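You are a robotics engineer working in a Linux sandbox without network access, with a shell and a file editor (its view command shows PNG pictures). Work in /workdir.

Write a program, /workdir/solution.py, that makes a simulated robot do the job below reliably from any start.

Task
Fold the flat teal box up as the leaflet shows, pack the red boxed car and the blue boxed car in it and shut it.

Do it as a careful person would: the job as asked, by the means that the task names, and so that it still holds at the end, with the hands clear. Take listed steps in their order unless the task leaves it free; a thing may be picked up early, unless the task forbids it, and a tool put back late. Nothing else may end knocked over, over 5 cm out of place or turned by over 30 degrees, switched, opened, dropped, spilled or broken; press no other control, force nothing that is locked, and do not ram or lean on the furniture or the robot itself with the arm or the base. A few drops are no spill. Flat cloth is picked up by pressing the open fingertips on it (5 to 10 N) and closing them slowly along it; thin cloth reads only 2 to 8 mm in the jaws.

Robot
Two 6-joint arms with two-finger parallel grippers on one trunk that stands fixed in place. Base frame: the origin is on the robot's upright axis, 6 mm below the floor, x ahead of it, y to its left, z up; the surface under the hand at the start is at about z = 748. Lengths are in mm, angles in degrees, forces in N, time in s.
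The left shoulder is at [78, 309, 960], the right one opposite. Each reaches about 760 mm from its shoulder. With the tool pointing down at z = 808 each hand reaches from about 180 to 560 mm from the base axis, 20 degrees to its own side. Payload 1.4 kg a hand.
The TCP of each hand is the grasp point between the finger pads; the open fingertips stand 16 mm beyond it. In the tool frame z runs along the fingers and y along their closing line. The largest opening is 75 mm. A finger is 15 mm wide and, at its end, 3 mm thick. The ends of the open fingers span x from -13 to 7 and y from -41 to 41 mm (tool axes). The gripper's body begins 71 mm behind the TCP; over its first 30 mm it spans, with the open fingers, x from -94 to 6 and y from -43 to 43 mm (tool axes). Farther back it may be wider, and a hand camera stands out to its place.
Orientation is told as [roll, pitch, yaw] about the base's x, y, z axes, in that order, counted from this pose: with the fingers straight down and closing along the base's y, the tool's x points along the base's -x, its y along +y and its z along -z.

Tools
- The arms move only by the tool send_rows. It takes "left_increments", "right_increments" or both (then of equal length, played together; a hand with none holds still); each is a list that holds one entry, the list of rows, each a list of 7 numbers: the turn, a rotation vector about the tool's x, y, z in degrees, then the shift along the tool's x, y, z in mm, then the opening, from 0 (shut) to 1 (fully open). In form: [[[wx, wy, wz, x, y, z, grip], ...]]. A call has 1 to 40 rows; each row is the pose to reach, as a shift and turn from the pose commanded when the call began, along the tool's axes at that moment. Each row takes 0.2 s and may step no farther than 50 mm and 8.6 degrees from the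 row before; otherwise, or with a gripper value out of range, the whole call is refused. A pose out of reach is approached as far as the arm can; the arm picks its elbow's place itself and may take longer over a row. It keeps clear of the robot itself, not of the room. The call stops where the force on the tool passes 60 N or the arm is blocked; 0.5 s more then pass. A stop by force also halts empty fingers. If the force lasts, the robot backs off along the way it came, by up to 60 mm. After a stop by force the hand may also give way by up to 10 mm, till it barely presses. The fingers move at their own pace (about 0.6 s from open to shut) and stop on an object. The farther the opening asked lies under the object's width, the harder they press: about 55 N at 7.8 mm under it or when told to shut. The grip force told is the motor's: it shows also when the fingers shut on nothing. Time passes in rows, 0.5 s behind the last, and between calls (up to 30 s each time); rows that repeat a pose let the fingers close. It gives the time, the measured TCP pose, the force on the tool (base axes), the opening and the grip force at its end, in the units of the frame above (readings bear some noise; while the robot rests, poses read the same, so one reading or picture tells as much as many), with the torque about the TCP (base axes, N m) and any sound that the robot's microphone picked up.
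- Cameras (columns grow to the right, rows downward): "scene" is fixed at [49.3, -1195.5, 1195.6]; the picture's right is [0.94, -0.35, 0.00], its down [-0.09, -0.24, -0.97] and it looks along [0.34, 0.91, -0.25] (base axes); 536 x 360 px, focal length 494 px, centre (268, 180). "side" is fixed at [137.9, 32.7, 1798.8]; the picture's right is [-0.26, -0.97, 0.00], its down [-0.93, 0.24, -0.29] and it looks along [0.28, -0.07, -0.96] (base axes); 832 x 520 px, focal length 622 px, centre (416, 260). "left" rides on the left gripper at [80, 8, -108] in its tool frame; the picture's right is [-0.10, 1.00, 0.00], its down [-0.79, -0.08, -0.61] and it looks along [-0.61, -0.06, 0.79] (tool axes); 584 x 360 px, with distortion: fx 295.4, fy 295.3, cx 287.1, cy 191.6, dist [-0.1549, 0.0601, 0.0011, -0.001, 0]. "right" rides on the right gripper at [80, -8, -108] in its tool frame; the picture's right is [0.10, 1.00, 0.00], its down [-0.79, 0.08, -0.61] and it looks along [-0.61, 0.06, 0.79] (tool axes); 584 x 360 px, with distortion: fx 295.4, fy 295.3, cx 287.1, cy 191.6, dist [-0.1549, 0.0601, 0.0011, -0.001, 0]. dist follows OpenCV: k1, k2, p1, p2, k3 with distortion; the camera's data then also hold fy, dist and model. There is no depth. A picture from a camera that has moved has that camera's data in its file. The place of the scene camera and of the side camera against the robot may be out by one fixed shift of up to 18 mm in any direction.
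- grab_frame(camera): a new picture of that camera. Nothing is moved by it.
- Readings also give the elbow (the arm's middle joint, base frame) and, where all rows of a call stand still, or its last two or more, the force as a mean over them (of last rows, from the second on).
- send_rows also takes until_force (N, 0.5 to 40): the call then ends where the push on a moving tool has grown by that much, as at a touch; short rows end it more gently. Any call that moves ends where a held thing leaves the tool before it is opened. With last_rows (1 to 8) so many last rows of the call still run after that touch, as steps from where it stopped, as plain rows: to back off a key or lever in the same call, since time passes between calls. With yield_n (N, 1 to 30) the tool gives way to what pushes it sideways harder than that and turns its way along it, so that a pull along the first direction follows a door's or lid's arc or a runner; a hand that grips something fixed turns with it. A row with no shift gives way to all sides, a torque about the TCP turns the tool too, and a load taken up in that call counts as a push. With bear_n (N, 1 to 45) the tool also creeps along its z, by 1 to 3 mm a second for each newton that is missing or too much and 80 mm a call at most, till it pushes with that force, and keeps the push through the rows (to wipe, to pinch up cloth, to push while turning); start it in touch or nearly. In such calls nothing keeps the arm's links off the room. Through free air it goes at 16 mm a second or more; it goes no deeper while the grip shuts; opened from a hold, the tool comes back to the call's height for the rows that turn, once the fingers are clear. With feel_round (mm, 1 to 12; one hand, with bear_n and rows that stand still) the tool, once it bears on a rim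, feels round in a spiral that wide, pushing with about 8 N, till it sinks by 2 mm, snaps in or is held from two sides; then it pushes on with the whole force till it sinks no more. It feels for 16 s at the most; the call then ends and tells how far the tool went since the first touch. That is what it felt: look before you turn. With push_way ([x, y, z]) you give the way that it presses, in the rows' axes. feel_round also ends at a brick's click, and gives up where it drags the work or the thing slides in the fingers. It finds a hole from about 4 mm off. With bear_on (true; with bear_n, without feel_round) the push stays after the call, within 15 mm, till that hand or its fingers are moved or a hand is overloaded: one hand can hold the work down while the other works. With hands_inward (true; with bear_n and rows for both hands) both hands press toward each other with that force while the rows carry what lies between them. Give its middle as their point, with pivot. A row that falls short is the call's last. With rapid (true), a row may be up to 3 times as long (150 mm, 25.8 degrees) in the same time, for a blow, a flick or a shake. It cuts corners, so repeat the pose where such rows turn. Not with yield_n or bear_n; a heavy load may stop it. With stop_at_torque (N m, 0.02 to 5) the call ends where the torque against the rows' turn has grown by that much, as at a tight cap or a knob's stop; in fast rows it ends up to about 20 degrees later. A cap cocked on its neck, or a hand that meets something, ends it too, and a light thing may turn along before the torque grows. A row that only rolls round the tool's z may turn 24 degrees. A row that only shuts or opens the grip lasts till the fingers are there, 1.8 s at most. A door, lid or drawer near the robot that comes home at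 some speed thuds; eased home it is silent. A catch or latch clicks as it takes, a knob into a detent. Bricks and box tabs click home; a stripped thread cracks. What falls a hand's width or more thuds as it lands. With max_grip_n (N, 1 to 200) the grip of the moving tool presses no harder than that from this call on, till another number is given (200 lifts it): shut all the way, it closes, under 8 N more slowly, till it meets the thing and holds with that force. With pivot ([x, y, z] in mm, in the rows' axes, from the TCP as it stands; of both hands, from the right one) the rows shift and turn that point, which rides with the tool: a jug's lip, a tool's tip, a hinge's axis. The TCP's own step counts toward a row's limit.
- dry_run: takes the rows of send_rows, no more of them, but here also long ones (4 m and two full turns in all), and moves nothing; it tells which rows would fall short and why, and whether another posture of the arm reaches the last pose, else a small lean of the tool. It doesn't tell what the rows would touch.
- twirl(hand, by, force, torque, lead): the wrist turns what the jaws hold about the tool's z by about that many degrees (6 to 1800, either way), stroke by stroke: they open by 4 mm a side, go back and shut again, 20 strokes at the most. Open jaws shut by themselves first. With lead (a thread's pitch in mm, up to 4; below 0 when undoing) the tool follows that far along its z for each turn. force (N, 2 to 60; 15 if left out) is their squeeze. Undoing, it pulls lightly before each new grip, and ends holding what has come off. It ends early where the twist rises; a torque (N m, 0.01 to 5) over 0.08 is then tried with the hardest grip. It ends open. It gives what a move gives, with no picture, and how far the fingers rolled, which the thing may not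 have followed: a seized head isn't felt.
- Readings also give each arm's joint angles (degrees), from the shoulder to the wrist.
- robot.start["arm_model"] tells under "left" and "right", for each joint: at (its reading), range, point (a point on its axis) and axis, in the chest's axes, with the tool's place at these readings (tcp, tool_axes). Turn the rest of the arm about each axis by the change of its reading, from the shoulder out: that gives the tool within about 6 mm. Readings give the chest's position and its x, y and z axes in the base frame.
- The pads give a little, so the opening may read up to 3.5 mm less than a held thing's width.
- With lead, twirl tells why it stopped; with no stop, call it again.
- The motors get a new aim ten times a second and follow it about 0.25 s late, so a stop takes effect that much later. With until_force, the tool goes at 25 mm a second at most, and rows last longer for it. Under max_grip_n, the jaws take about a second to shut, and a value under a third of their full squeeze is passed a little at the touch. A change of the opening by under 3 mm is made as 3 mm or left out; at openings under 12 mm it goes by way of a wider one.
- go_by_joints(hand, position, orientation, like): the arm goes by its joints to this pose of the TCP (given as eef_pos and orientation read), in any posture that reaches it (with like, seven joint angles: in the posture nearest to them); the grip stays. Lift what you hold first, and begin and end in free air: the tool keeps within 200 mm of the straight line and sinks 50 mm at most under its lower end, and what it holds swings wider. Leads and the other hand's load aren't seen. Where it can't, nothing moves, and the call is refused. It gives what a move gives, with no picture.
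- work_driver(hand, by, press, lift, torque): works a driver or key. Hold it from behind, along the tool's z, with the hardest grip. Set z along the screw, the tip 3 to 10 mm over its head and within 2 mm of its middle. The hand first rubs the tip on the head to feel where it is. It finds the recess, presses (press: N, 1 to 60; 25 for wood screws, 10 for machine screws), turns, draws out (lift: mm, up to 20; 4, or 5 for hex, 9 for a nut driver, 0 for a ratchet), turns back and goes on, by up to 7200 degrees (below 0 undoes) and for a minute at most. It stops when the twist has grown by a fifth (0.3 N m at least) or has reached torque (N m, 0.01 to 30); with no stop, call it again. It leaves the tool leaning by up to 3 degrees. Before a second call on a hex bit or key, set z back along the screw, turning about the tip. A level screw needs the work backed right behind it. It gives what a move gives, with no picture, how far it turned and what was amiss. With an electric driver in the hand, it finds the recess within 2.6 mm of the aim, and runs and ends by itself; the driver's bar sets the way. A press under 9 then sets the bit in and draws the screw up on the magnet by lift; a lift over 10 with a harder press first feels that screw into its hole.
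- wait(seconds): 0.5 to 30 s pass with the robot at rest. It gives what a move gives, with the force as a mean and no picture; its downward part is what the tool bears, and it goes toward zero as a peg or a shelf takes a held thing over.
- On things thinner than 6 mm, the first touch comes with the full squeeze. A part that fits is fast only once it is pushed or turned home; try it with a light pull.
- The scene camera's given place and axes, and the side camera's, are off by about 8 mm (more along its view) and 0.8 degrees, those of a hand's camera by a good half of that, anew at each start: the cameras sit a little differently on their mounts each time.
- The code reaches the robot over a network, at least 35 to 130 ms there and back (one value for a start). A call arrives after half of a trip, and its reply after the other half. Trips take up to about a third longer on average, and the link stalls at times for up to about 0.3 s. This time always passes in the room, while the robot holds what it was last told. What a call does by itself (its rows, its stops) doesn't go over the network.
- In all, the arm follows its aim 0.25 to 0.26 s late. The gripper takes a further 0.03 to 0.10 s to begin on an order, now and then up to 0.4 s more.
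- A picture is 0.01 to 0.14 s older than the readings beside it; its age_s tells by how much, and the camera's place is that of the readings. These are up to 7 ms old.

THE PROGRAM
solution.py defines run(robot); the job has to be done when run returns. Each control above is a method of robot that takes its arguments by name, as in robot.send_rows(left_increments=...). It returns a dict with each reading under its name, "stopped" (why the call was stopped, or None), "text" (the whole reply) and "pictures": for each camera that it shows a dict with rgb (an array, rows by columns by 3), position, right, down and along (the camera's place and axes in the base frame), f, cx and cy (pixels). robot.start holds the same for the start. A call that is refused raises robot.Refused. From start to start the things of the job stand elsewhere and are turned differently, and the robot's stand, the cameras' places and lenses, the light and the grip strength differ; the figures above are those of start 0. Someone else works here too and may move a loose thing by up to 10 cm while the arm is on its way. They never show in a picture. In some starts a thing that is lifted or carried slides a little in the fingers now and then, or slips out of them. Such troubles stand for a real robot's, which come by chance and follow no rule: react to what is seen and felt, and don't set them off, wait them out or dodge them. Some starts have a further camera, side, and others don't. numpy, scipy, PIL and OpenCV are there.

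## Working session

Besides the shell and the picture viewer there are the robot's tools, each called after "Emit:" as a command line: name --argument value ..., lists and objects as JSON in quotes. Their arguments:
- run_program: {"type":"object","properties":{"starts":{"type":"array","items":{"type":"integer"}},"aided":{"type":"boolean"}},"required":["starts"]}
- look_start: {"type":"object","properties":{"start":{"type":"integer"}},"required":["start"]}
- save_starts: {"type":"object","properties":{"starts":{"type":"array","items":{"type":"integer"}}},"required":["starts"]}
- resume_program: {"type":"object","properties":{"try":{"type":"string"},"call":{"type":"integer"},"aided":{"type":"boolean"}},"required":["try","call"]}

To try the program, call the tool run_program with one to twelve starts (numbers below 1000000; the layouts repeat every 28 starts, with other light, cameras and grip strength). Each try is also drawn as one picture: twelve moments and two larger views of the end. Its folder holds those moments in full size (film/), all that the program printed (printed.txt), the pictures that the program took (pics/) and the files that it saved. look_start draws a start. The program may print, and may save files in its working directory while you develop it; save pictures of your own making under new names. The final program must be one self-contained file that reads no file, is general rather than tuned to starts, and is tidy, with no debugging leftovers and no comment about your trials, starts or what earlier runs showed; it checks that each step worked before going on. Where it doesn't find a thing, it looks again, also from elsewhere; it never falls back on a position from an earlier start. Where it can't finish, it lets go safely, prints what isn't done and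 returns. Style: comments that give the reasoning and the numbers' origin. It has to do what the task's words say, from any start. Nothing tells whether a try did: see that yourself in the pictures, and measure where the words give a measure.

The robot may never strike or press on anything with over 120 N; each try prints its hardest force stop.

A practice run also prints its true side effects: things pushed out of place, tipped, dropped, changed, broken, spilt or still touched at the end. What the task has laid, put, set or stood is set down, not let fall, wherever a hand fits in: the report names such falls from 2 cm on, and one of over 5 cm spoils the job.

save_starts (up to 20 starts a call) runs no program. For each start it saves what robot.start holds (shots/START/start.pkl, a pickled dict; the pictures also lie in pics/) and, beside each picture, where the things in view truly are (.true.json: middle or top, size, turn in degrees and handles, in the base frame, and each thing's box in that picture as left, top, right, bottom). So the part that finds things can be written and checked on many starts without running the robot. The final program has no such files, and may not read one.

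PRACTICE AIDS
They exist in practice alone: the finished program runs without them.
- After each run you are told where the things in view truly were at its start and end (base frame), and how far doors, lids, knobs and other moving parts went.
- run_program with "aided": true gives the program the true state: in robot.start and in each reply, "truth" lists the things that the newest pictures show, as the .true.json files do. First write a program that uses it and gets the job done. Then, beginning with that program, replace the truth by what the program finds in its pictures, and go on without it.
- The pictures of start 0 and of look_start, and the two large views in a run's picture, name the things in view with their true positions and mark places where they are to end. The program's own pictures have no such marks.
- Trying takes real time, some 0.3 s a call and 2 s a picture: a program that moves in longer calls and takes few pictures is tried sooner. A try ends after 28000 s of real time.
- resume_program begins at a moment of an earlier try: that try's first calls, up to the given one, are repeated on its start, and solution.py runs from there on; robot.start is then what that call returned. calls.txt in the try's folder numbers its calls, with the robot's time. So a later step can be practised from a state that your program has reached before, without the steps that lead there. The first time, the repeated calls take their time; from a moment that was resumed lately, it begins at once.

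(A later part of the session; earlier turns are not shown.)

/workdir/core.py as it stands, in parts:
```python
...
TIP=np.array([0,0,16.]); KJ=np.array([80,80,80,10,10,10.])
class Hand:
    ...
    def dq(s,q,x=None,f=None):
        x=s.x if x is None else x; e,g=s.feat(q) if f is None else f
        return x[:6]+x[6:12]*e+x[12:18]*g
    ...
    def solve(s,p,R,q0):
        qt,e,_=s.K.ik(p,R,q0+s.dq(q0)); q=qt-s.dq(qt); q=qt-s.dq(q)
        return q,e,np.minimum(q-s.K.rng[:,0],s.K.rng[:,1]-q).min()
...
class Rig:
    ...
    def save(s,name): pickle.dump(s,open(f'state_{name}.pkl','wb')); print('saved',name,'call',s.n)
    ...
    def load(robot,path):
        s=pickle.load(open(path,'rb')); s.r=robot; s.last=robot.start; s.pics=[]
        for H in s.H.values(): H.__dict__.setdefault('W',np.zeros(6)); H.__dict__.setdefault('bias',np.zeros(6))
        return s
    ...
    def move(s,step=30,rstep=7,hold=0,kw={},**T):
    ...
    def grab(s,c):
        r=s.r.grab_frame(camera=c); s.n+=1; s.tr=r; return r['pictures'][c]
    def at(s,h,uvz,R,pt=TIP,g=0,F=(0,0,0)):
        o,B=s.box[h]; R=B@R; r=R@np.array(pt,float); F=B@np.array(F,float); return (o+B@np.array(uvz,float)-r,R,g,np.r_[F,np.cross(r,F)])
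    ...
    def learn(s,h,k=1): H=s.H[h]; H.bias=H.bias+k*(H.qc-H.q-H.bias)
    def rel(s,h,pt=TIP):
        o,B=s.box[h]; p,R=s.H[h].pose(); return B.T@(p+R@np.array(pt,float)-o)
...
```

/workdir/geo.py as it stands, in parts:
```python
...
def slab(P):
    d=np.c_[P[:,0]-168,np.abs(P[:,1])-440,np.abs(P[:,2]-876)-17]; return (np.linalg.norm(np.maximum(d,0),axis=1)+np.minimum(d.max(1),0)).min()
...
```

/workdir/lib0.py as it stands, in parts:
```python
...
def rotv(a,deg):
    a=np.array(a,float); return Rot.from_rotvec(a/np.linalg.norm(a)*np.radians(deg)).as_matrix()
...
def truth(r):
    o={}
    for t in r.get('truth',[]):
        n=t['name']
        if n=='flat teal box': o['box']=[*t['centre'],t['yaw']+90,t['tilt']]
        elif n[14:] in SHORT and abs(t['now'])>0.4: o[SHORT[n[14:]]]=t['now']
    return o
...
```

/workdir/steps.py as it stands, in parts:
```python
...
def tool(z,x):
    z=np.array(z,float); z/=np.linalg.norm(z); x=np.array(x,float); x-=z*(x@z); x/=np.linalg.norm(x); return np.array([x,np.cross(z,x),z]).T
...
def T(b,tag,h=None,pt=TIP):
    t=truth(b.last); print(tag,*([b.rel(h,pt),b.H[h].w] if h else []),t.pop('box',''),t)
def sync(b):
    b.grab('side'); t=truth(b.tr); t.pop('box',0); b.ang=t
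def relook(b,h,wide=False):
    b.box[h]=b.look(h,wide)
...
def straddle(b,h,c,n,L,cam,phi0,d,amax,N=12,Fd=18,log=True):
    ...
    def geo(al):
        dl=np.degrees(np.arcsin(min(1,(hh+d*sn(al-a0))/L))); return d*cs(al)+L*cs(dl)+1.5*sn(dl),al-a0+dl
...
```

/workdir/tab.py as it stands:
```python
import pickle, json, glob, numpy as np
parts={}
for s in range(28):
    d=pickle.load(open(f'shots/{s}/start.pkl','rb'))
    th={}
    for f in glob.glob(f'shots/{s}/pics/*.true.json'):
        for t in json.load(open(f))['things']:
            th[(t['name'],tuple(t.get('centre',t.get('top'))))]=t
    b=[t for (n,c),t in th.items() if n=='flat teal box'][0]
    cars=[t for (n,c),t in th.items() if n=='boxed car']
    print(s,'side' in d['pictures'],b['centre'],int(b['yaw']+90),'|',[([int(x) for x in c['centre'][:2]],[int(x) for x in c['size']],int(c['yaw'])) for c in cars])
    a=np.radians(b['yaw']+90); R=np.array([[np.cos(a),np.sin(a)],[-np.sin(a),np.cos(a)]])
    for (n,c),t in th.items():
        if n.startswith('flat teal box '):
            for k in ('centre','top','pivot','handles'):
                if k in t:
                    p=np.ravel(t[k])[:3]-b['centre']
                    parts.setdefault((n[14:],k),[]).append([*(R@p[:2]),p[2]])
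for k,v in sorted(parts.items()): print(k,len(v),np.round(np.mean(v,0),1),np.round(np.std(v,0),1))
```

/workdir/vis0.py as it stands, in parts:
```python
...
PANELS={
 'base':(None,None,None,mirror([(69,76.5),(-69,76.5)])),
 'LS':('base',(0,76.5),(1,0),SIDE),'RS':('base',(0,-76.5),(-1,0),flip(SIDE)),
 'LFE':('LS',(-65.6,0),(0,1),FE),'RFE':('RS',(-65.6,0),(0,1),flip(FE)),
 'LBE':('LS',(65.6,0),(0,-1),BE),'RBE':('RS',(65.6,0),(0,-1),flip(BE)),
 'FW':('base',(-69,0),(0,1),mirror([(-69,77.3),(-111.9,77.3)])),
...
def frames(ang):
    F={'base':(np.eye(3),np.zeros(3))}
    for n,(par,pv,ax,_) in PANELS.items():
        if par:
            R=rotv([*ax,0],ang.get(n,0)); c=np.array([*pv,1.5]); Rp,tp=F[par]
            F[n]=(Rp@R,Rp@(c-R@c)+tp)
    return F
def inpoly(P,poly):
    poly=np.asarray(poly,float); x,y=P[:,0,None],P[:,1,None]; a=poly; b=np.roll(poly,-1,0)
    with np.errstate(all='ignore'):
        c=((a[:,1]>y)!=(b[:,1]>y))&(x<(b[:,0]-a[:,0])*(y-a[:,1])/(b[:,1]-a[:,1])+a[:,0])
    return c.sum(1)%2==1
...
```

```bash
cd /workdir && cat geo.py dry.py solution.py mont.py plan1.py; python3 tab.py; cat shots/27/pics/000_scene.true.json | head -c 3000
```

```text
from core import *
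from scipy.spatial import cKDTree
ST=pickle.load(open('/workdir/shots/6/start.pkl','rb')); KK={h:Kin(ST,h) for h in('left','right')}
def tool(z,x):
    z=np.array(z,float); z/=np.linalg.norm(z); x=np.array(x,float); x-=z*(x@z); x/=np.linalg.norm(x); return np.array([x,np.cross(z,x),z]).T
def grid(*r,s=6): return np.stack(np.meshgrid(*[np.linspace(a,b,max(2,int((b-a)/s)+1)) for a,b in r]),-1).reshape(-1,3)
def cloud(h,w):
    sg=1 if h=='left' else -1; F=[]
    for z in np.arange(16,-62,-4.):
        x0=np.interp(-z,[-16,0,20,35,52],[-5,-20,-40,-55,-94]); t=np.interp(-z,[-16,0,20,40,55],[2.2,5,11,19,27])
        for x in np.linspace(x0,6,max(2,int((6-x0)/6))):
            for s in(-1,1): F+=[(x,s*(w/2+.5),z),(x,s*min(w/2+.5+t,max(45,w/2+8)),z)]
    body=grid((-94,6),(-45,45),(-85,-62),s=10)
    cyl=[(-44.5+29*np.cos(a),29*np.sin(a),z) for a in np.linspace(0,6.28,16) for z in range(-200,-84,10)]
    cam=np.r_[grid((73,103),(8*sg-12,8*sg+12),(-135,-105),s=10),np.linspace((-15,0,-150),(80,8*sg,-130),12)]
    return np.array(F),np.r_[body,cyl,cam]
SPH=np.array([v for v in grid((-1,1),(-1,1),(-1,1),s=1) if v.any()]); SPH/=np.linalg.norm(SPH,axis=1)[:,None]
def arm(h,q,w):
    p,R,P,A=KK[h].fk(q,True); f,b=cloud(h,w)
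    return f@R.T+p,np.concatenate([b@R.T+p]+[c+SPH*r for c,r in[(P[4],36),(P[3],40)]+[(P[3]+(P[2]-P[3])*t,32) for t in(.2,.4,.6,.8,1)]])
def slab(P):
    d=np.c_[P[:,0]-168,np.abs(P[:,1])-440,np.abs(P[:,2]-876)-17]; return (np.linalg.norm(np.maximum(d,0),axis=1)+np.minimum(d.max(1),0)).min()
def ik(h,p,R,q0=None):
    best=None
    for q in ([q0] if q0 is not None else [])+[np.array([np.degrees(np.arctan2(p[1]-KK[h].pt[0][1],p[0]-60)),30,90,40,90,r]) for r in(-70,70)]:
        q,e,m=KK[h].ik(p,R,q); q[5]=(q[5]+180)%360-180; m=np.minimum(q-KK[h].rng[:,0],KK[h].rng[:,1]-q).min()
        if e>1: m=-99
        if best is None or m>best[1]: best=(q,m)
        if m>0: break
    return best
def chk(h,c,yaw,tip,R,w=0,zt=738,q0=None):
    B=rv([0,0,yaw]); Rw=B@R; p=np.array([*c,zt])+B@np.array(tip,float)-Rw@TIP
    q,m=ik(h,p,Rw,q0)
    return q,m,slab(np.concatenate(arm(h,q,w)))
# offline run of solution.py on a perfect arm: reach and shelf clearance only
import sys,os; sys.path.insert(0,'/workdir'); os.makedirs('/tmp/dry',exist_ok=True); os.chdir('/tmp/dry')
import core,geo,numpy as np,builtins,traceback
from core import *
worst={}
def play(s,P,**kw):
    for k in range(len(next(iter(P.values())))):
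        for h,path in P.items():
            H=s.H[h]; p,R,g,W=path[k]; q,e,m=H.solve(p,R,H.qc); q0=q; q=q+np.degrees(H.K.jac(q).T@W/1000/KJ); m=np.minimum(q-H.K.rng[:,0],H.K.rng[:,1]-q).min()
            H.qc=H.q=q0; H.aim=(p,R); H.grip=g; H.W=W; H.w=75*g
            d=geo.slab(np.concatenate(geo.arm(h,q0,75*g))) if k%2==0 else 99
            if e>1 or m<3 or d<10:
                ln=tuple(f.lineno for f in traceback.extract_stack() if f.filename.endswith(('solution.py','steps.py')))
                if ln not in worst: worst[ln]=1; sys.stdout.write(f'{ln} {h} p{p.round()} q{q.round()} e{e:.0f} m{m:.0f} slab{d:.0f}\n')
Rig.play=play; Rig.look=lambda s,h,wide=False:s.box[h]; Rig.grab=lambda s,c:setattr(s,'tr',s.last); Rig.save=lambda s,n:0
class R:
    start={'truth':[{'name':'flat teal box','centre':[0,0,0],'yaw':0,'tilt':0}],'text':''}
    def wait(s,**k): return s.start
builtins.print=lambda *a,**k:0
import solution; solution.run(R()); sys.stdout.write('dry done\n')
import sys; sys.path.insert(0,'/workdir')
from steps import *
def run(robot):
    b=Rig.load(robot,'/workdir/runs/013_start6/state_near.pkl'); sync(b)
    c,n=(0,-76.5,0),-V
    straddle(b,'right',c,n,43.5,-U,0,16,22,log=False); sync(b); print(b.ang)
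    straddle(b,'right',c,n,43.5,-U,b.ang.get('RS',0),16,22,N=8,log=False); sync(b); print(b.ang)
    b.move(right=b.at('right',(0,-140,70),tool((0,.8,-1),-U),g=1)); RH=tool((0,-.6,-1),-U)
    b.move(left=b.at('left',(0,30,50),RH)); b.move(left=[b.at('left',(0,30,3),RH),b.at('left',(0,30,3),RH,F=(0,0,-18))],step=12)
    def P(a,F=(0,0,0),r=35):
        tilt=np.interp(a,[30,120,170],[40,30,15]); return b.at('right',tip(a,r),tool((0,sn(tilt),-cs(tilt)),-U),F=F)
    def tip(a,r=35): return np.array([0,-76.5,1.5])+r*np.array([0,-cs(a),sn(a)])-3.5*np.array([0,sn(a),cs(a)])
    b.move(right=b.at('right',(0,-140,70),tool((0,.8,-1),-U),g=1),hold=2); b.learn('right'); relook(b,'right')
    b.move(right=b.at('right',(0,-140,8),tool((0,.8,-1),-U)),step=12); cur=12; b.move(right=P(cur),step=6); f=3
    for top,wait in((90,0),(90,1),(90,1),(90,2),(90,4),(90,8),(120,0),(120,2),(120,4)):
        nv=lambda a:np.array([0,sn(a),cs(a)]); s0=truth(b.last).get('RS',0)
        b.move(right=[P(a,nv(a)*f*np.clip((a-s0)/(top-s0),0,1)) for a in np.linspace(cur,top,int((top-cur)/6)+2)[1:]],hold=1)
        for k in range(4):
            e=(tip(top)-b.rel('right'))@nv(top)
            if e<1.5: break
            f+=min(2,.3*e); b.move(right=P(top,nv(top)*f),hold=1)
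        for k in range(wait): b.last=robot.wait(seconds=30); b.R.read(b.last)
        pk=truth(b.last).get('RS'); F=b.force('right'); x=b.rel('right')
        cur=max(12,.6*top-20); b.move(right=[P(a,nv(a)*f*np.clip((a-cur-20)/(top-cur-20),0,1)) for a in np.linspace(top,cur,int((top-cur)/6)+2)[1:]],hold=2)
        t=truth(b.last); print(b.last['t'],top,'peak',pk,'tip',x,'F',F,'Fn %.1f ff %.1f'%(F@nv(top),f),'set',t.get('RS'),t['box'])
    for k in range(3): b.last=robot.wait(seconds=30); print(truth(b.last))
import sys,cv2,numpy as np
# mont.py out scale cols files...
out,sc,cols=sys.argv[1],float(sys.argv[2]),int(sys.argv[3])
ims=[]
for f in sys.argv[4:]:
    crop=None
    if ':' in f: f,c=f.split(':'); crop=list(map(int,c.split(',')))
    im=cv2.imread(f)
    if crop: im=im[crop[1]:crop[3],crop[0]:crop[2]]
    im=cv2.resize(im,None,fx=sc,fy=sc,interpolation=cv2.INTER_CUBIC if sc>1 else cv2.INTER_AREA)
    cv2.putText(im,f.split('/')[-1][:-4],(3,14),0,0.5,(0,0,255),1); ims.append(im)
H=max(i.shape[0] for i in ims);W=max(i.shape[1] for i in ims)
ims=[cv2.copyMakeBorder(i,0,H-i.shape[0],0,W-i.shape[1],0) for i in ims]
while len(ims)%cols: ims.append(ims[0]*0)
cv2.imwrite(out,np.vstack([np.hstack(ims[i:i+cols]) for i in range(0,len(ims),cols)]))
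from geo import *
s,c=lambda a:np.sin(np.radians(a)),lambda a:np.cos(np.radians(a))
def dn(du,dv): return (np.tan(np.radians(du)),np.tan(np.radians(dv)),-1)
U,V,Z=np.eye(3)
def roll(R,ax,a): return rotv(ax,a)@R
def rollset(cen,ax,arm_,R,a0,a1): return [(np.array(cen)+rotv(ax,a)@np.array(arm_,float),rotv(ax,a)@R,10) for a in np.linspace(a0,a1,4)]
S={}
for cs in(1,-1):
  S['RS str',cs]=[((0,-92,0),tool(dn(0,0),cs*U),60),((0,-90,12),tool(dn(0,-25),cs*U),56)]
  S['RS pin',cs]=[((0,-105,10),tool(dn(0,30),cs*U),35),((0,-72,15),tool(dn(0,-18),cs*U),4)]
  S['LS str',cs]=[((0,92,0),tool(dn(0,0),cs*U),60),((0,90,12),tool(dn(0,25),cs*U),56)]
  S['LS pin',cs]=[((0,105,10),tool(dn(0,-30),cs*U),35),((0,72,15),tool(dn(0,18),cs*U),4)]
  S['IW str',cs]=[((-130,20,0),tool(dn(0,0),cs*V),70),((-128,20,15),tool(dn(-28,0),cs*V),60)]
  S['IW push',cs]=[((-158,20,0),tool(dn(20,0),cs*V),0),((-66,0,80),tool(dn(20,0),cs*V),0),((-66,0,10),tool(dn(0,0),cs*V),10)]
  S['RW str',cs]=[((190,-80,0),tool(dn(0,0),cs*U),55),((190,-78,12),tool(dn(0,-25),cs*U),50)]
  S['RW roll',cs]=rollset((95,-72,145),-Z,(0,-20,0),tool(dn(-15,0),cs*V),0,116)
  S['LW roll',cs]=rollset((95,72,145),Z,(0,20,0),tool(dn(-15,0),cs*V),0,116)
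  S['FL side',cs]=rollset((105,-40,168),-V,(0,0,20),tool(V,cs*Z),-15,101)
  S['FL end',cs]=rollset((105,0,168),-V,(0,0,10),tool(-Z,cs*V),-15,101)
POSES=[((345,0),0),((350,30),-30),((360,40),-45),((360,50),-60),((360,50),-75),((360,50),-90)]
print(' '*16,*[f'{str(p):>17}' for p in POSES])
for (n,cs),L in sorted(S.items()):
  for h in KK:
    o=[]
    for cen,yaw in POSES:
        q=None;M=[];D=[]
        for tip,R,w in L: q,m,d=chk(h,cen,yaw,tip,R,w,q0=q); M.append(m);D.append(d)
        o.append((min(M),min(D)))
    if any(m>0 and d>0 for m,d in o): print(f'{n:8}{cs:2} {h:5}',*[f'{m:9.0f}{d:5.0f} {"ok" if m>4 and d>10 else "  "}' for m,d in o])
print()
for n in('FL side','FL end','LW roll'):
 for cs in(1,-1):
  for h in KK:
   for cen,yaw in POSES[1:4:2]:
    q=None;o=[]
    for tip,R,w in S[n,cs]: q,m,d=chk(h,cen,yaw,tip,R,w,q0=q); o.append(f'{q.round().astype(int) if m>-99 else "x"} {m:.0f} {d:.0f}|')
    print(n,cs,h,yaw,*o)
0 True [366.0, -64.0, 747.0] 28 | [([387, 179], [85, 35, 27], -87), ([489, -230], [85, 35, 27], -131)]
1 True [365.0, 24.0, 739.0] -16 | [([324, 232], [83, 35, 26], -9), ([481, -252], [83, 35, 26], -96)]
2 True [280.0, 84.0, 733.0] 16 | [([374, 375], [86, 36, 30], -167), ([282, -123], [86, 36, 30], -169)]
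3 True [362.0, 52.0, 741.0] 17 | [([386, 266], [83, 35, 30], -136), ([335, -150], [83, 35, 30], 76)]
4 True [339.0, 36.0, 736.0] 29 | [([287, 291], [91, 38, 28], -170), ([424, -173], [91, 38, 28], -78)]
5 True [419.0, -65.0, 744.0] -15 | [([456, 181], [93, 39, 26], -36), ([394, -236], [93, 39, 26], -73)]
6 True [438.0, -33.0, 737.0] 7 | [([379, 178], [79, 33, 29], -63), ([303, -311], [79, 33, 29], -69)]
7 True [393.0, -36.0, 733.0] -36 | [([394, 193], [91, 38, 28], 61), ([303, -206], [91, 38, 28], 164)]
8 True [438.0, 54.0, 739.0] 16 | [([377, 239], [80, 34, 30], 134), ([518, -223], [80, 34, 30], -34)]
9 True [420.0, 21.0, 739.0] 15 | [([446, 237], [81, 34, 27], 171), ([377, -180], [81, 34, 27], 25)]
10 True [437.0, 51.0, 733.0] 21 | [([372, 260], [89, 37, 30], 45), ([398, -154], [89, 37, 30], -94)]
11 True [431.0, 50.0, 746.0] 13 | [([522, 270], [91, 38, 28], 51), ([559, -209], [91, 38, 28], 80)]
12 True [339.0, -14.0, 735.0] -33 | [([435, 141], [83, 35, 27], 158), ([397, -258], [83, 35, 27], -84)]
13 True [307.0, -11.0, 739.0] 25 | [([397, 241], [82, 34, 29], 119), ([343, -238], [82, 34, 29], 57)]
14 True [494.0, -13.0, 741.0] -76 | [([502, 323], [90, 38, 28], -118), ([311, -27], [90, 38, 28], 141)]
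15 True [441.0, 126.0, 743.0] 8 | [([302, 301], [87, 37, 28], -27), ([479, -92], [87, 37, 28], 3)]
16 True [316.0, -48.0, 736.0] -14 | [([474, 129], [93, 39, 26], -169), ([332, -304], [93, 39, 26], 126)]
17 True [339.0, -50.0, 749.0] 6 | [([398, 164], [82, 34, 27], 133), ([265, -247], [82, 34, 27], 58)]
18 True [418.0, 56.0, 733.0] 0 | [([300, 221], [86, 36, 28], 164), ([359, -219], [86, 36, 28], 114)]
19 True [308.0, 77.0, 742.0] 4 | [([415, 380], [93, 39, 30], 46), ([313, -111], [93, 39, 30], 173)]
20 True [401.0, -14.0, 742.0] -8 | [([461, 234], [89, 37, 30], 92), ([426, -188], [89, 37, 30], 161)]
21 True [359.0, 41.0, 740.0] 33 | [([333, 281], [82, 34, 28], -123), ([581, -139], [82, 34, 28], -36)]
22 True [336.0, -84.0, 751.0] 3 | [([271, 186], [81, 34, 26], -84), ([258, -304], [81, 34, 26], 173)]
23 True [390.0, 33.0, 739.0] 30 | [([359, 291], [93, 39, 27], -158), ([378, -188], [93, 39, 27], -164)]
24 True [347.0, -73.0, 743.0] -17 | [([331, 243], [92, 38, 27], 18), ([345, -285], [92, 38, 27], -118)]
25 True [298.0, 83.0, 738.0] -12 | [([300, 368], [87, 36, 26], -48), ([362, -146], [87, 36, 26], 77)]
26 True [357.0, -22.0, 745.0] 28 | [([457, 216], [91, 38, 30], -52), ([463, -257], [91, 38, 30], -145)]
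27 True [352.0, 36.0, 745.0] -19 | [([465, 217], [82, 34, 30], -138), ([365, -216], [82, 34, 30], 68)]
('back wall', 'centre') 22 [90.8 -0.   0. ] [0.4 0.5 0. ]
('back wall', 'pivot') 22 [69.2  0.   0. ] [0.3 0.5 0. ]
('front wall', 'centre') 22 [-90.8  -0.1   0. ] [0.3 0.6 0. ]
('front wall', 'pivot') 22 [-69.  -0.   0.] [0.4 0.6 0. ]
('inner wall', 'centre') 18 [-140.1   -0.3    0. ] [0.4 0.7 0. ]
('inner wall', 'handles') 18 [-1.531e+02 -1.000e-01  0.000e+00] [0.4 0.7 0. ]
('inner wall', 'pivot') 18 [-1.188e+02 -1.000e-01  0.000e+00] [0.4 0.7 0. ]
('inside', 'top') 28 [1.7 0.  1.6] [0.5 0.4 0.5]
('left back ear', 'centre') 18 [90.1 97.9  0. ] [0.6 0.4 0. ]
('left back ear', 'handles') 18 [108.3  89.1   0. ] [0.5 0.6 0. ]
('left back ear', 'pivot') 18 [65.6 98.8  0. ] [0.4 0.3 0. ]
('left front ear', 'centre') 20 [-92.7  98.    0. ] [0.5 0.7 0. ]
('left front ear', 'handles') 20 [-113.7   89.1    0. ] [0.4 0.7 0. ]
('left front ear', 'pivot') 20 [-65.6  98.8   0. ] [0.5 0.5 0. ]
('left lid wing', 'centre') 8 [179.2  87.8   0. ] [0.5 0.7 0. ]
('left lid wing', 'handles') 8 [188.8  98.8   0. ] [0.6 0.9 0. ]
('left lid wing', 'pivot') 8 [176.3  71.8   0. ] [0.3 0.9 0. ]
('left side', 'centre') 19 [-0.1 98.1  0. ] [0.6 0.3 0. ]
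('left side', 'pivot') 19 [-0.1 76.5  0. ] [0.4 0.4 0. ]
('lid', 'centre') 8 [176.4  -0.3   0. ] [0.3 0.7 0. ]
('lid', 'pivot') 8 [ 1.121e+02 -1.000e-01  0.000e+00] [0.3 0.4 0. ]
('lid flap', 'centre') 1 [256.8   0.9   0. ] [0. 0. 0.]
('lid flap', 'handles') 1 [267.3   1.4   0. ] [0. 0. 0.]
('lid flap', 'pivot') 1 [239.4   1.1   0. ] [0. 0. 0.]
('right back ear', 'centre') 14 [ 90.2 -97.9   0. ] [0.6 0.4 0. ]
('right back ear', 'handles') 14 [108.4 -93.7   0. ] [0.6 0.5 0. ]
('right back ear', 'pivot') 14 [ 65.7 -98.9   0. ] [0.6 0.3 0. ]
('right front ear', 'centre') 18 [-92.6 -98.1   0. ] [0.6 0.6 0. ]
('right front ear', 'handles') 18 [-113.5  -93.9    0. ] [0.6 0.7 0. ]
('right front ear', 'pivot') 18 [-65.5 -98.9   0. ] [0.6 0.5 0. ]
('right lid wing', 'centre') 9 [179.1 -88.1   0. ] [0.5 0.8 0. ]
('right lid wing', 'handles') 9 [188.7 -98.9   0. ] [0.5 0.9 0. ]
('right lid wing', 'pivot') 9 [176.3 -71.9   0. ] [0.6 0.8 0. ]
('right side', 'centre') 15 [  0.2 -98.4   0. ] [0.5 0.3 0. ]
('right side', 'pivot') 15 [  0.2 -76.5   0. ] [0.6 0.3 0. ]
('wall top', 'centre') 19 [-1.156e+02 -1.000e-01  0.000e+00] [0.5 0.6 0. ]
('wall top', 'pivot') 19 [-1.119e+02 -1.000e-01  0.000e+00] [0.5 0.7 0. ]
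{"time_s": 0.0, "things": [{"name": "flat teal box", "centre": [352.0, 36.0, 745.0], "size": [153.0, 138.0, 3.0], "yaw": -109.0, "tilt": 0, "foot_top_z": [743.0, 746.0], "box": [227, 224, 328, 269]}, {"name": "boxed car", "centre": [465.0, 217.0, 758.0], "size": [82.0, 34.0, 30.0], "yaw": -138.0, "tilt": 0, "foot_top_z": [743.0, 773.0], "box": [170, 254, 209, 284]}, {"name": "flat teal box inside", "top": [353.0, 35.0, 746.0], "size": [126.0, 101.0], "yaw": -109.0}, {"name": "boxed car", "centre": [365.0, -216.0, 758.0], "size": [82.0, 34.0, 30.0], "yaw": 68.0, "tilt": 0, "foot_top_z": [743.0, 773.0], "box": [291, 187, 323, 209]}, {"name": "square mast", "centre": [379.0, 407.0, 825.0], "size": [11.0, 11.0, 151.0], "yaw": -92.0, "tilt": 0, "foot_top_z": [750.0, 901.0], "box": [157, 262, 175, 338]}, {"name": "flat teal box right side", "centre": [319.0, -57.0, 745.0], "moves": "turns", "axis": [-0.94, 0.33, 0.0], "pivot": [326.0, -36.0, 745.0], "now": 0.0, "shut_open": [90.0, 0.0], "box": [277, 219, 339, 241]}, {"name": "start tree base", "centre": [381.0, 577.0, 763.0], "size": [133.0, 76.0, 36.0], "yaw": -92.0, "tilt": 0, "foot_top_z": [745.0, 781.0]}, {"name": "knurled top nut", "centre": [234.0, 529.0, 754.0], "size": [26.0, 26.0, 19.0], "yaw": 178.0, "tilt": 0, "foot_top_z": [745.0, 764.0]}, {"name": "white lamp pod", "centre": [234.0, 619.0, 755.0], "size": [58.0, 29.0, 21.0], "yaw": -92.0, "tilt": 0, "foot_top_z": [745.0, 766.0]}, {"name": "flat teal box right back ear", "centre": [404.0, -86.0, 745.0], "handles": [[423.0, -88.0, 745.0]], "moves": "turns", "axis": [-0.33, -0.94, 0.0], "pivot": [381.0, -79.0, 745.0], "now": 0.0, "shut_open": [90.0, 0.0], "box": [261, 215, 288, 224]}, {"name": "block battery", "centre": [241.0, 453.0, 754.0], "size": [26.0, 48.0, 18.0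], "yaw": -92.0, "tilt": 0, "foot_top_z": [745.0, 762.0]}, {"name": "flat teal box right front ear", "centre": [232.0, -26.0, 745.0], "handles": [[213.0, -15.0, 745.0]], "moves": "turns", "axis": [0.33, 0.94, 0.0], "pivot": [257.0, -36.0, 745.0], "now": -0.0, "shut_open": [90.0, 0.0], "box": [328, 235, 359, 249]}, {"name": "flat teal box back wall", "centre": [437.0, 6.0, 745.0], "moves": "turns", "axis": [-0.33, -0.94, 0.0], "pivot": [417.0, 13.0, 745.0], "now": -0.0, "shut_open": [90.0, 0.0], "box": [212, 220, 275, 248]}, {"name": "flat teal box front wall", "centre": [266.0, 66.0, 745.0], "moves": "turns", "axis": [0.33, 0.94, 0.0], "pivot": [287.0, 59.0, 745.0], "now": -0.0, "shut_open": [90.0, 0.0], "box": [282, 241, 348, 277]}, {"name": "battery cover", "centre": [238.0, 373.0, 756.0], "size": [37.0, 58.0, 22.0], "yaw": -92.0, "tilt": 0, "foot_top_z": [745.0, 767.0], "box": [250, 333, 302, 360]}, {"name": "flat teal box right lid wing", "centre": [492.0, -106.0, 745.0], "handles": [[497.0, -120.0, 745.0]], "moves": "turns", "axis": [-0.94, 0.33, 0.0], "pivot": [494.0, -90.0, 745.0], "now": 0.0, "shut_open": [90.0, 0.0], "box": [222, 205, 260, 220]}]}
```

View /workdir/start0/pics/000_side.png

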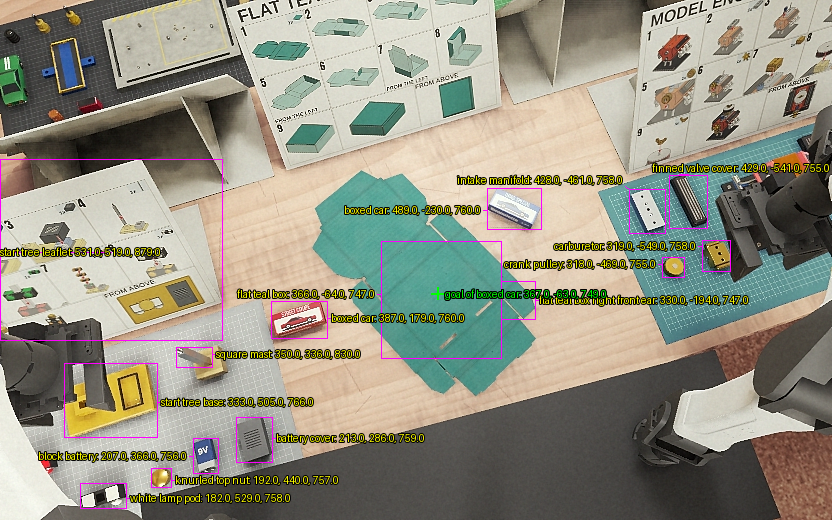

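View /workdir/start0/pics/000_scene.png

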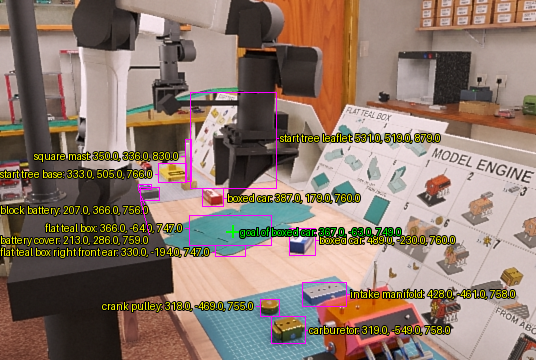

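```bash
cd /workdir && ls runs runs/018_start6 runs/019_start6; cat runs/018_start6/printed.txt | cut -c1-230; cat runs/019_start6/printed.txt | cut -c1-200; cat runs/018_start6/solution.py 2>/dev/null
```

```text
runs:
003_start0
004_start0
005_start6
006_start6
007_start20
007_start6
008_start6
009_start6
010_start6
011_start6
012_start6
013_start6
014_start6
015_start27
016_start6
017_start6
018_start6
019_start6

runs/018_start6:
calls.txt
film
film.png
log.pkl
pics
printed.txt
solution.py

runs/019_start6:
calls.txt
film
film.png
log.pkl
pics
printed.txt
solution.py
look right 153 154 d [-0.4 -0.3 -0.5] [-0.4  0.1 -0.1]
{'RS': 10.4}
look right 142 143 d [ 0.4 -3.1  0.5] [0.  0.  0.1]
{'RS': 16.1}
look right 187 212 d [ 1.7 -0.9 -0.9] [ 0.2  0.1 -0. ]
60 peak 67.6 tip [ -2.9 -92.7  35.2] F [0.5 4.2 1.2] Fn 4.2 ff 5.8 set 32.1 [359.0, -11.0, 737.0, 0.0, 0]
90 peak 90.7 tip [ -0.9 -77.4  33.7] F [-0.   3.4  2. ] Fn 3.4 ff 5.8 set 45.1 [359.0, -11.0, 737.0, 0.0, 0]
90 peak 92.7 tip [ -2.8 -76.3  33.8] F [0.5 3.2 1.9] Fn 3.2 ff 5.8 set 48.4 [359.0, -11.0, 737.0, 0.0, 0]
90 peak 93.5 tip [ -3.5 -75.9  33.3] F [0.4 2.6 2.3] Fn 2.6 ff 5.8 set 54.4 [359.0, -10.0, 737.0, 0.0, 0]
110 peak 113.8 tip [ -1.9 -63.1  34.5] F [ 0.3  3.1 -0.4] Fn 3.1 ff 5.8 set 59.7 [359.0, -10.0, 737.0, 0.0, 0]
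130 peak 128.4 tip [ -2.6 -56.9  27.2] F [ 0.2  3.3 -2.2] Fn 3.9 ff 5.8 set 66.9 [359.0, -10.0, 737.0, 0.0, 0]
150 peak 141.5 tip [ -3.6 -52.3  21.4] F [ 0.4  5.3 -8.7] Fn 10.2 ff 9.1 set 81.6 [359.0, -10.0, 737.0, 0.0, 0]
170 peak 160.5 tip [ -0.1 -44.   12.9] F [  0.    3.  -16.3] Fn 16.6 ff 15.4 set 92.5 [359.0, -10.0, 737.0, 0.0, 0]
{'box': [359.0, -10.0, 737.0, 0.0, 0], 'RS': 92.5, 'RFE': -39.8, 'RBE': -39.8}
look right 153 154 d [-0.4 -0.3 -0.5] [-0.4  0.1 -0.1]
{'RS': 10.4}
look right 141 143 d [ 0.2 -2.6  0.6] [0.1 0.  0.2]
{'RS': 14.8}
look right 191 217 d [ 1.8  3.1 -1.2] [ 0.2  0.1 -0.1]
191.1 90 peak 81.4 tip [ -3.  -78.5  38.8] F [ 0.3  8.1 -0.8] Fn 8.1 ff 8.1 set 42.1 [359.0, -6.0, 737.0, 0.0, 0]
227.6 90 peak 91.1 tip [ -2.6 -72.4  39.6] F [0.3 5.4 0.4] Fn 5.4 ff 8.1 set 43.0 [359.0, -6.0, 737.0, 0.0, 0]
264.5 90 peak 97.5 tip [ -2.8 -68.6  41.3] F [0.4 4.3 0.6] Fn 4.3 ff 8.1 set 43.2 [359.0, -6.0, 737.0, 0.0, 0]
331.9 90 peak 99.5 tip [ -2.4 -67.2  41.2] F [0.4 3.6 1. ] Fn 3.6 ff 8.1 set 39.4 [359.0, -5.0, 737.0, 0.0, 0]
460.0 90 peak 98.7 tip [ -2.5 -67.6  41.7] F [0.4 3.8 0.6] Fn 3.8 ff 8.1 set 40.5 [359.0, -5.0, 737.0, 0.0, 0]
STOP 107 stopped in row 1 (right hand): the held thing left the tool; the commanded pose is now the measured one
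710.0 90 peak 59.8 tip [ -1.8 -56.   47.3] F [0.4 0.5 1.4] Fn 0.5 ff 8.1 set 41.3 [357.0, -13.0, 737.0, 3.0, 0]
717.2 120 peak 47.3 tip [ -2.1 -42.1  37.9] F [ 0.2 -0.  -0.6] Fn 0.3 ff 8.1 set 47.3 [357.0, -13.0, 737.0, 3.0, 0]
785.0 120 peak 47.3 tip [ -1.8 -42.3  38.6] F [ 0.2  0.3 -1. ] Fn 0.8 ff 8.1 set 47.3 [357.0, -13.0, 737.0, 3.0, 0]
914.0 120 peak 47.3 tip [ -2.  -40.1  39. ] F [ 0.3 -0.3 -0.6] Fn 0.1 ff 8.1 set 47.3 [357.0, -13.0, 737.0, 3.0, 0]
{'box': [357.0, -13.0, 737.0, 3.0, 0], 'RS': 47.3}
{'box': [357.0, -13.0, 737.0, 3.0, 0], 'RS': 47.3}
{'box': [357.0, -13.0, 737.0, 3.0, 0], 'RS': 47.3}
import sys; sys.path.insert(0,'/workdir')
from steps import *
def run(robot):
    b=Rig.load(robot,'/workdir/runs/013_start6/state_near.pkl'); sync(b)
    c,n=(0,-76.5,0),-V
    straddle(b,'right',c,n,43.5,-U,0,16,22,log=False); sync(b); print(b.ang)
    straddle(b,'right',c,n,43.5,-U,b.ang.get('RS',0),16,22,N=8,log=False); sync(b); print(b.ang)
    b.move(right=b.at('right',(0,-140,70),tool((0,.8,-1),-U),g=1)); RH=tool((0,-.6,-1),-U)
    b.move(left=b.at('left',(0,30,50),RH)); b.move(left=[b.at('left',(0,30,3),RH),b.at('left',(0,30,3),RH,F=(0,0,-18))],step=12)
    def P(a,F=(0,0,0),r=35):
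        tilt=np.interp(a,[30,120,170],[40,30,15]); return b.at('right',tip(a,r),tool((0,sn(tilt),-cs(tilt)),-U),F=F)
    def tip(a,r=35): return np.array([0,-76.5,1.5])+r*np.array([0,-cs(a),sn(a)])-3.5*np.array([0,sn(a),cs(a)])
    b.move(right=b.at('right',(0,-140,70),tool((0,.8,-1),-U),g=1),hold=2); b.learn('right'); relook(b,'right')
    b.move(right=b.at('right',(0,-140,8),tool((0,.8,-1),-U)),step=12); cur=12; b.move(right=P(cur),step=6); f=4
    for top,wait in((60,0),(90,0),(90,0),(90,15),(110,0),(130,0),(150,0),(170,0)):
        nv=lambda a:np.array([0,sn(a),cs(a)]); s0=truth(b.last).get('RS',0)
        b.move(right=[P(a,nv(a)*f*np.clip((a-s0)/(top-s0),0,1)) for a in np.linspace(cur,top,int((top-cur)/6)+2)[1:]],hold=1)
        for k in range(4):
            e=(tip(top)-b.rel('right'))@nv(top)
            if e<1.5: break
            f+=min(2,.3*e); b.move(right=P(top,nv(top)*f),hold=1)
        if wait: b.last=robot.wait(seconds=wait)
        pk=truth(b.last).get('RS'); F=b.force('right'); x=b.rel('right')
        cur=max(12,.6*top-25); b.move(right=[P(a,nv(a)*f*np.clip((a-cur-20)/(top-cur-20),0,1)) for a in np.linspace(top,cur,int((top-cur)/6)+2)[1:]],hold=2)
        t=truth(b.last); print(top,'peak',pk,'tip',x,'F',F,'Fn %.1f ff %.1f'%(F@nv(top),f),'set',t.get('RS'),t['box'])
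    b.last=robot.wait(seconds=30); print(truth(b.last)); b.grab('scene')
```

```bash
cd /workdir && python3 plan1.py 2>&1 | head -40
```

```text
                     ((345, 0), 0)  ((350, 30), -30)  ((360, 40), -45)  ((360, 50), -60)  ((360, 50), -75)  ((360, 50), -90)
IW push -1 left        -46  -17            9  -17           17  -16           30    6           46   53 ok        50   89 ok
IW str  -1 left        -29   18           22   11 ok        25   27 ok        26   45 ok        27   73 ok        30  109 ok
IW str  -1 right        25   18 ok        28   24 ok       -99   35          -99   33          -99   45          -99   68   
IW str   1 left         29   18 ok        26   20 ok        26   26 ok         3   45          -19   78          -38  118   
LS pin  -1 left         29   74 ok        35  104 ok        13  134 ok       -99  130          -99  128          -99  126   
LS str  -1 left         24   74 ok        39  104 ok        40  135 ok        37  160 ok        34  178 ok        32  170 ok
LS str  -1 right        25   74 ok       -99   97          -99  102          -99  109            2  147          -14  170   
LS str   1 right        -7   83           20  110 ok       -99   72          -99   75          -99   82          -99   90   
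RS pin  -1 right        29   74 ok        22   -6           21  -13            6  -16          -17  -16          -41  -16   
RS pin   1 right       -36   83           19   18 ok        20   -2           17  -16           17  -16           18  -16   
RS str  -1 left         25   74 ok        38   45 ok        42   51 ok        37   57 ok        32   61 ok        28   59 ok
RS str  -1 right        24   74 ok        15   37 ok        14   40 ok        10   44 ok        -9   57          -28   59   
RS str   1 right       -21   83           18   38 ok        13   35 ok        10   33 ok        10   41 ok        13   59 ok
RW roll -1 right       -99  172            8  140 ok        14  128 ok        -7  112          -30   89          -53   62   
RW str  -1 right       -99  145          -99  156           -2  167           14  149 ok        23  118 ok         0   70   
RW str   1 right       -99  131           -6  161            8  173 ok        15  133 ok        23   98 ok        33   70 ok

FL side 1 left -30 x -99 23| x -99 24| x -99 29| x -99 6|
FL side 1 left -60 x -99 -9| [  70   63   91  -65  190 -156] -38 -8| [  70   63   88  -61  190 -118] -12 2| [ 70  61  88 -59 190 -79] -12 10|
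FL side 1 right -30 [  18   49  148 -107   48 -165] -47 46| [  16   48  146 -104   46  156] -38 59| [  14   45  145 -100   44  118] -12 69| [ 14  41 146 -96  44  79] -8 72|
FL side 1 right -60 [  44   53  161 -123  104 -165] -47 -10| [  40   53  162 -124  100  156] -38 -9| [  37   49  163 -122   97  118] -34 -13| [  37   42  165 -117   97   79] -29 -11|
FL side -1 left -30 x -99 61| x -99 56| x -99 41| x -99 23|
FL side -1 left -60 x -99 24| [  71   80   34  157  169 -156] -69 15| [ 72  46 114 -70 192  62] -14 3| [ 72  53 114 -77 192 101] -14 -13|
FL side -1 right -30 [ 15  24 148 -82  45  15] 6 89| [ 22  22 155 -86  52 -24] 2 61| [ 27  31 159 -99  57 -62] -11 23| [  28   46  157 -113   58 -101] -25 2|
FL side -1 right -60 [ 38  15 167 -92  98  15] -4 35| [ 49  18 164 -92 109 -24] -4 32| [  56   30  161 -102  116  -62] -14 3| [  58   47  158 -114  118 -101] -26 -13|
FL end 1 left -30 x -99 138| [ 48  31  81  46  97 -74] 42 177| [ 52  19 130 -29 110 -79] 39 112| [  54   57  133 -112  113  -95] -24 7|
FL end 1 left -60 x -99 143| [  47   24   91   42   85 -102] 16 146| [ 43  13 138 -33  75 -98] 20 106| [  42   56  141 -119   73  -86] -31 19|
FL end 1 right -30 [ 28  48  50  91  77 147] -29 228| [ 44  28  84  61 113 162] -44 177| [ 57  31 100  43 152 173] -55 113| [  60   50  102   30  191 -178] -60 43|
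FL end 1 right -60 [ 30  27  83  70  75 180] -62 185| [  48   34   75   79  112 -161] -43 146| [  59   60   53  110  141 -130] -22 106| [ 61  58 101 -48 213 107] -35 39|
FL end -1 left -30 x -99 188| [36 27 87 42 92 96] 22 203| [ 38  15 136 -33  97  94] 24 114| [  38   56  139 -116   98   88] -28 35|
FL end -1 left -60 x -99 168| [36 31 81 46 80 67] 42 173| [ 29  19 129 -27  63  75] 43 106| [  28   57  132 -112   58   97] -24 76|
FL end -1 right -30 x -99 164| [ 46  53  42  79 113 -15] 9 200| [ 57  51  67  58 152  -5] 26 128| [ 60  65  69  47 191   2] -13 81|
FL end -1 right -60 [30 53 40 87 75  0] 1 214| x -99 161| x -99 96| x -99 23|
LW roll 1 left -30 x -99 161| x -99 167| x -99 174| [26 51 52 72 76 22] 16 208|
LW roll 1 left -60 x -99 121| x -99 127| x -99 135| x -99 143|
LW roll 1 right -30 x -99 141| x -99 135| x -99 128| x -99 122|
LW roll 1 right -60 [  31   53   48   79   75 -179] -61 214| x -99 177| x -99 172| x -99 166|
LW roll -1 left -30 x -99 164| [ 23  61  34  99  82 120] -11 201| [ 24  39  72  74  76 161] -43 215| [  30   29   88   56   77 -153] -35 196|
LW roll -1 left -60 x -99 144| x -99 153| [ 27  64  28 100  80 133] -15 189| [ 30  41  69  71  75 176] -58 209|
```

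```bash
cd /workdir && cat > st2.py <<'EOF'
from steps import *
def A(*x): return np.array(x,float)
def unit(v): v=np.array(v,float); return v/np.linalg.norm(v)
def lean(d,t,cam):
    """tool leaning by t toward the level direction d, camera side toward cam"""
    d=unit(d); return rotv(np.cross(Z,d),t)@tool(-Z,cam)
def az(a): return A(cs(a),sn(a),0)
FING=np.array([(x,s*np.interp(z,[0,16,36,56],[2.2,5,11,19]),-z) for z in np.arange(0,60,2.) for x in np.linspace(-np.interp(z,[0,16,36,51,68],[5,20,40,55,94]),5.5,8) for s in(-1,1)])
def touch(name,ang,pt,R):
    Rp,tp=frames(ang)[name]; loc=FING@R.T@Rp; m=inpoly(loc[:,:2]+pt,PANELS[name][3]); n=Rp[:,2]
    return Rp@A(*pt,0)+tp-n*loc[m,2].max(),n
def now(b): return truth(b.last)
def hold(b,h,uv,R,F=18,look=True):
    top=b.at(h,(*uv,75),R,g=1); b.move(**{h:top},hold=2); b.learn(h,.7)
    if look: relook(b,h)
    b.move(**{h:[b.at(h,(*uv,75),R,g=0)]},hold=2)
    b.move(**{h:[b.at(h,(*uv,10),R)]},step=15); b.move(**{h:[b.at(h,(*uv,3),R),b.at(h,(*uv,3),R,F=(0,0,-F))]},step=5)
    b.held=(h,uv,R)
def unhold(b,z=80):
    h,uv,R=b.held; b.move(**{h:[b.at(h,(*uv,3),R),b.at(h,(*uv,z),R)]},step=20)
def settle(b,h,tip,R,F,tol=2,cap=10,n=3,**k):
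    F=np.array(F,float)
    for i in range(n):
        e=tip-b.rel(h,k.get('pt',TIP))
        if np.linalg.norm(e)<tol: break
        d=.3*e; F=F+d*min(1,2.5/np.linalg.norm(d)); F*=min(1,cap/np.linalg.norm(F)); b.move(**{h:b.at(h,tip,R,F=F,**k)},hold=1)
    return F
def foldup(b,h,c,n,L,cam,peak,phi0):
    c=A(*c,1.5); r=L-11
    def fr(a): return n*cs(a)+Z*sn(a),Z*cs(a)-n*sn(a)
    def tip(a): e,m=fr(a); return c+r*e-3.5*m
    def R(a): return lean(n,np.interp(a,[30,120,170],[45,28,15]),cam)
    out=c+n*(L+10); b.move(**{h:b.at(h,out+Z*70,R(0),g=1)},hold=2); b.learn(h,.7); relook(b,h)
    b.move(**{h:b.at(h,out+Z*70,R(0))},hold=2); b.move(**{h:b.at(h,out+Z*10,R(0))},step=15)
    b.move(**{h:[b.at(h,out,R(0),F=-2*Z),b.at(h,c+n*(L-4),R(0),F=-2*Z-2*n)]},step=4,hold=1); T(b,'under',h)
    a0=8; f=np.zeros(2)
    for a1 in (50,90,peak):
        def F(a): e,m=fr(a); return f[0]*e+(f[1]+np.interp(a,[phi0,phi0+14,160],[0,1.3,6]))*m
        b.move(**{h:[b.at(h,tip(a),R(a),F=F(a)) for a in np.linspace(a0,a1,int((a1-a0)/6)+2)[1:]]},hold=1)
        f=f+np.array(fr(a1))@(settle(b,h,tip(a1),R(a1),F(a1))-F(a1)); a0=a1; T(b,f'at {a1} {f} {tip(a1)}',h)
    s=.58*(peak-14)
    b.move(**{h:[b.at(h,tip(a),R(a),F=F(peak)@fr(peak)[1]*fr(a)[1]*np.clip((a-s)/(peak-s),0,1)) for a in np.linspace(peak,s-22,12)[1:]]},hold=1)
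    b.move(**{h:b.at(h,tip(s-22)+n*35+Z*55,R(s-22))},step=20); T(b,'free')
def hand(sv): return 'left' if sv>0 else 'right'
def sidewall(b,sv):
    h,o=hand(sv),hand(-sv); nm='LS' if sv>0 else 'RS'; n=sv*V
    b.move(**{o:b.at(o,-n*130+Z*90,lean(-n,22,-U))})
    straddle(b,h,n*76.5,n,43.5,-U,0,16,22,log=False); sync(b); print(b.ang)
    b.move(**{h:b.at(h,n*135+Z*75,lean(n,45,-U),g=1)})
    hold(b,o,(0,0),lean(-n,22,-U)); foldup(b,h,(0,76.5*sv),n,43.5,-U,128,b.ang.get(nm,0)); unhold(b); sync(b)
def ear(b,sv,su,peak=150):
    h,o=hand(sv),hand(-sv); w='LS' if sv>0 else 'RS'; nm=w[0]+('FE' if su<0 else 'BE'); n=sv*V; ph=b.ang[w]
    R=lean(n,90-ph,n); pt=(su*(65.6+36),sv*100)
    def P(a,f=0,off=0):
        p,m=touch(nm,{w:ph,nm:a},pt,R); return p-m*off,m*f
    up=R@A(0,0,-1); p0=P(0,off=8)[0]
    b.move(**{h:b.at(h,p0+up*70,R,g=1)},hold=2); b.learn(h,.7); relook(b,h)
    hold(b,o,(-su*25,-sv*15),lean(-n,22,-U))
    b.move(**{h:b.at(h,p0+up*70,R)},hold=2); b.move(**{h:b.at(h,p0,R)},step=12); a0=0; f=np.zeros(3)
    for a1 in (90,peak):
        b.move(**{h:[b.at(h,P(a)[0],R,F=P(a,1+a/100)[1]) for a in np.linspace(a0,a1,int((a1-a0)/8)+2)[1:]]},hold=1); a0=a1
        T(b,f'ear {a1} {P(a1)[0]}',h)
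    F=settle(b,h,P(peak)[0],R,P(peak,2.5)[1],cap=5); T(b,f'ear {F}',h); s=.58*(peak-14)
    b.move(**{h:[b.at(h,P(a)[0],R) for a in np.linspace(peak,s-18,10)[1:]]},hold=1)
    b.move(**{h:b.at(h,P(s-18)[0]+up*70,R)},step=15); T(b,'free'); unhold(b); sync(b)
EOF
cat > dry.py <<'EOF'
# offline run of solution.py on a perfect arm: reach, shelf, table and hand-hand clearance
import sys,os; sys.path.insert(0,'/workdir'); os.makedirs('/tmp/dry',exist_ok=True); os.chdir('/tmp/dry')
import core,geo,numpy as np,builtins,traceback
from core import *
from scipy.spatial import cKDTree
rep={}
def play(s,P,**kw):
    ln=tuple(f.lineno for f in traceback.extract_stack() if f.filename.endswith(('solution.py','steps.py','st2.py','st3.py')))
    N=len(next(iter(P.values())))
    for k in range(N):
        for h,path in P.items():
            H=s.H[h]; p,R,g,W=path[k]; q,e,m=H.solve(p,R,H.qc); q0=q; q=q+np.degrees(H.K.jac(q).T@W/1000/KJ); m=np.minimum(q-H.K.rng[:,0],H.K.rng[:,1]-q).min()
            H.qc=H.q=q0; H.aim=(p,R); H.grip=g; H.W=W; H.w=75*g
            if k%2 and k<N-1: continue
            C={n:geo.arm(n,G.q+G.dq(G.q),G.w) for n,G in s.H.items()}; me=np.concatenate(C[h]); ot=np.concatenate(C['left' if h=='right' else 'right'])
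            z=s.box[h][0][2]; d=min(geo.slab(me+[0,0,dz]) for dz in(731-z,750-z)); hh=cKDTree(ot).query(me)[0].min(); tb=C[h][1][:,2].min()-z
            bad=min((m if e<1 else -99)-5,d-12,hh-15,tb-12)
            if bad<0 and bad<rep.get(ln,(0,))[0]: rep[ln]=(bad,f'{ln} {h} k{k}/{N} tip{s.rel(h).round()} q{q.round()} e{e:.0f} m{m:.0f} shelf{d:.0f} hands{hh:.0f} table{tb:.0f}\n')
Rig.play=play; Rig.look=lambda s,h,wide=False:s.box[h]; Rig.grab=lambda s,c:setattr(s,'tr',s.last); Rig.save=lambda s,n:0; Rig.learn=lambda s,h,k=1:0
import steps; steps.sync=lambda b:0
class R:
    dry=True
    start={'truth':[{'name':'flat teal box','centre':[0,0,0],'yaw':0,'tilt':0}],'text':''}
    def wait(s,**k): return s.start
builtins.print=lambda *a,**k:0
import solution
try: solution.run(R())
finally: sys.stdout.write(''.join(v[1] for v in rep.values())+'dry done\n')
EOF
cat > solution.py <<'EOF'
import sys; sys.path.insert(0,'/workdir')
from st2 import *
def run(robot):
    b=Rig.load(robot,'/workdir/runs/013_start6/state_near.pkl'); sync(b)
    if hasattr(robot,'dry') and type(robot).__name__=='R':
        b.ang={'LS':65,'RS':65}
        for h in b.H: b.box[h]=(A(330,0,b.box[h][0][2]),np.eye(3))
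    sidewall(b,-1); sidewall(b,1); b.save('sides')
    ear(b,-1,-1); ear(b,1,-1); b.save('ears'); b.grab('scene')
EOF
python3 dry.py
```

```text
(9, 61) right k2/13 tip[-107.  -92.   20.] q[ 47.  11. 148.   2.  72. -41.] e0 m27 shelf10 hands93 table86
dry done
```

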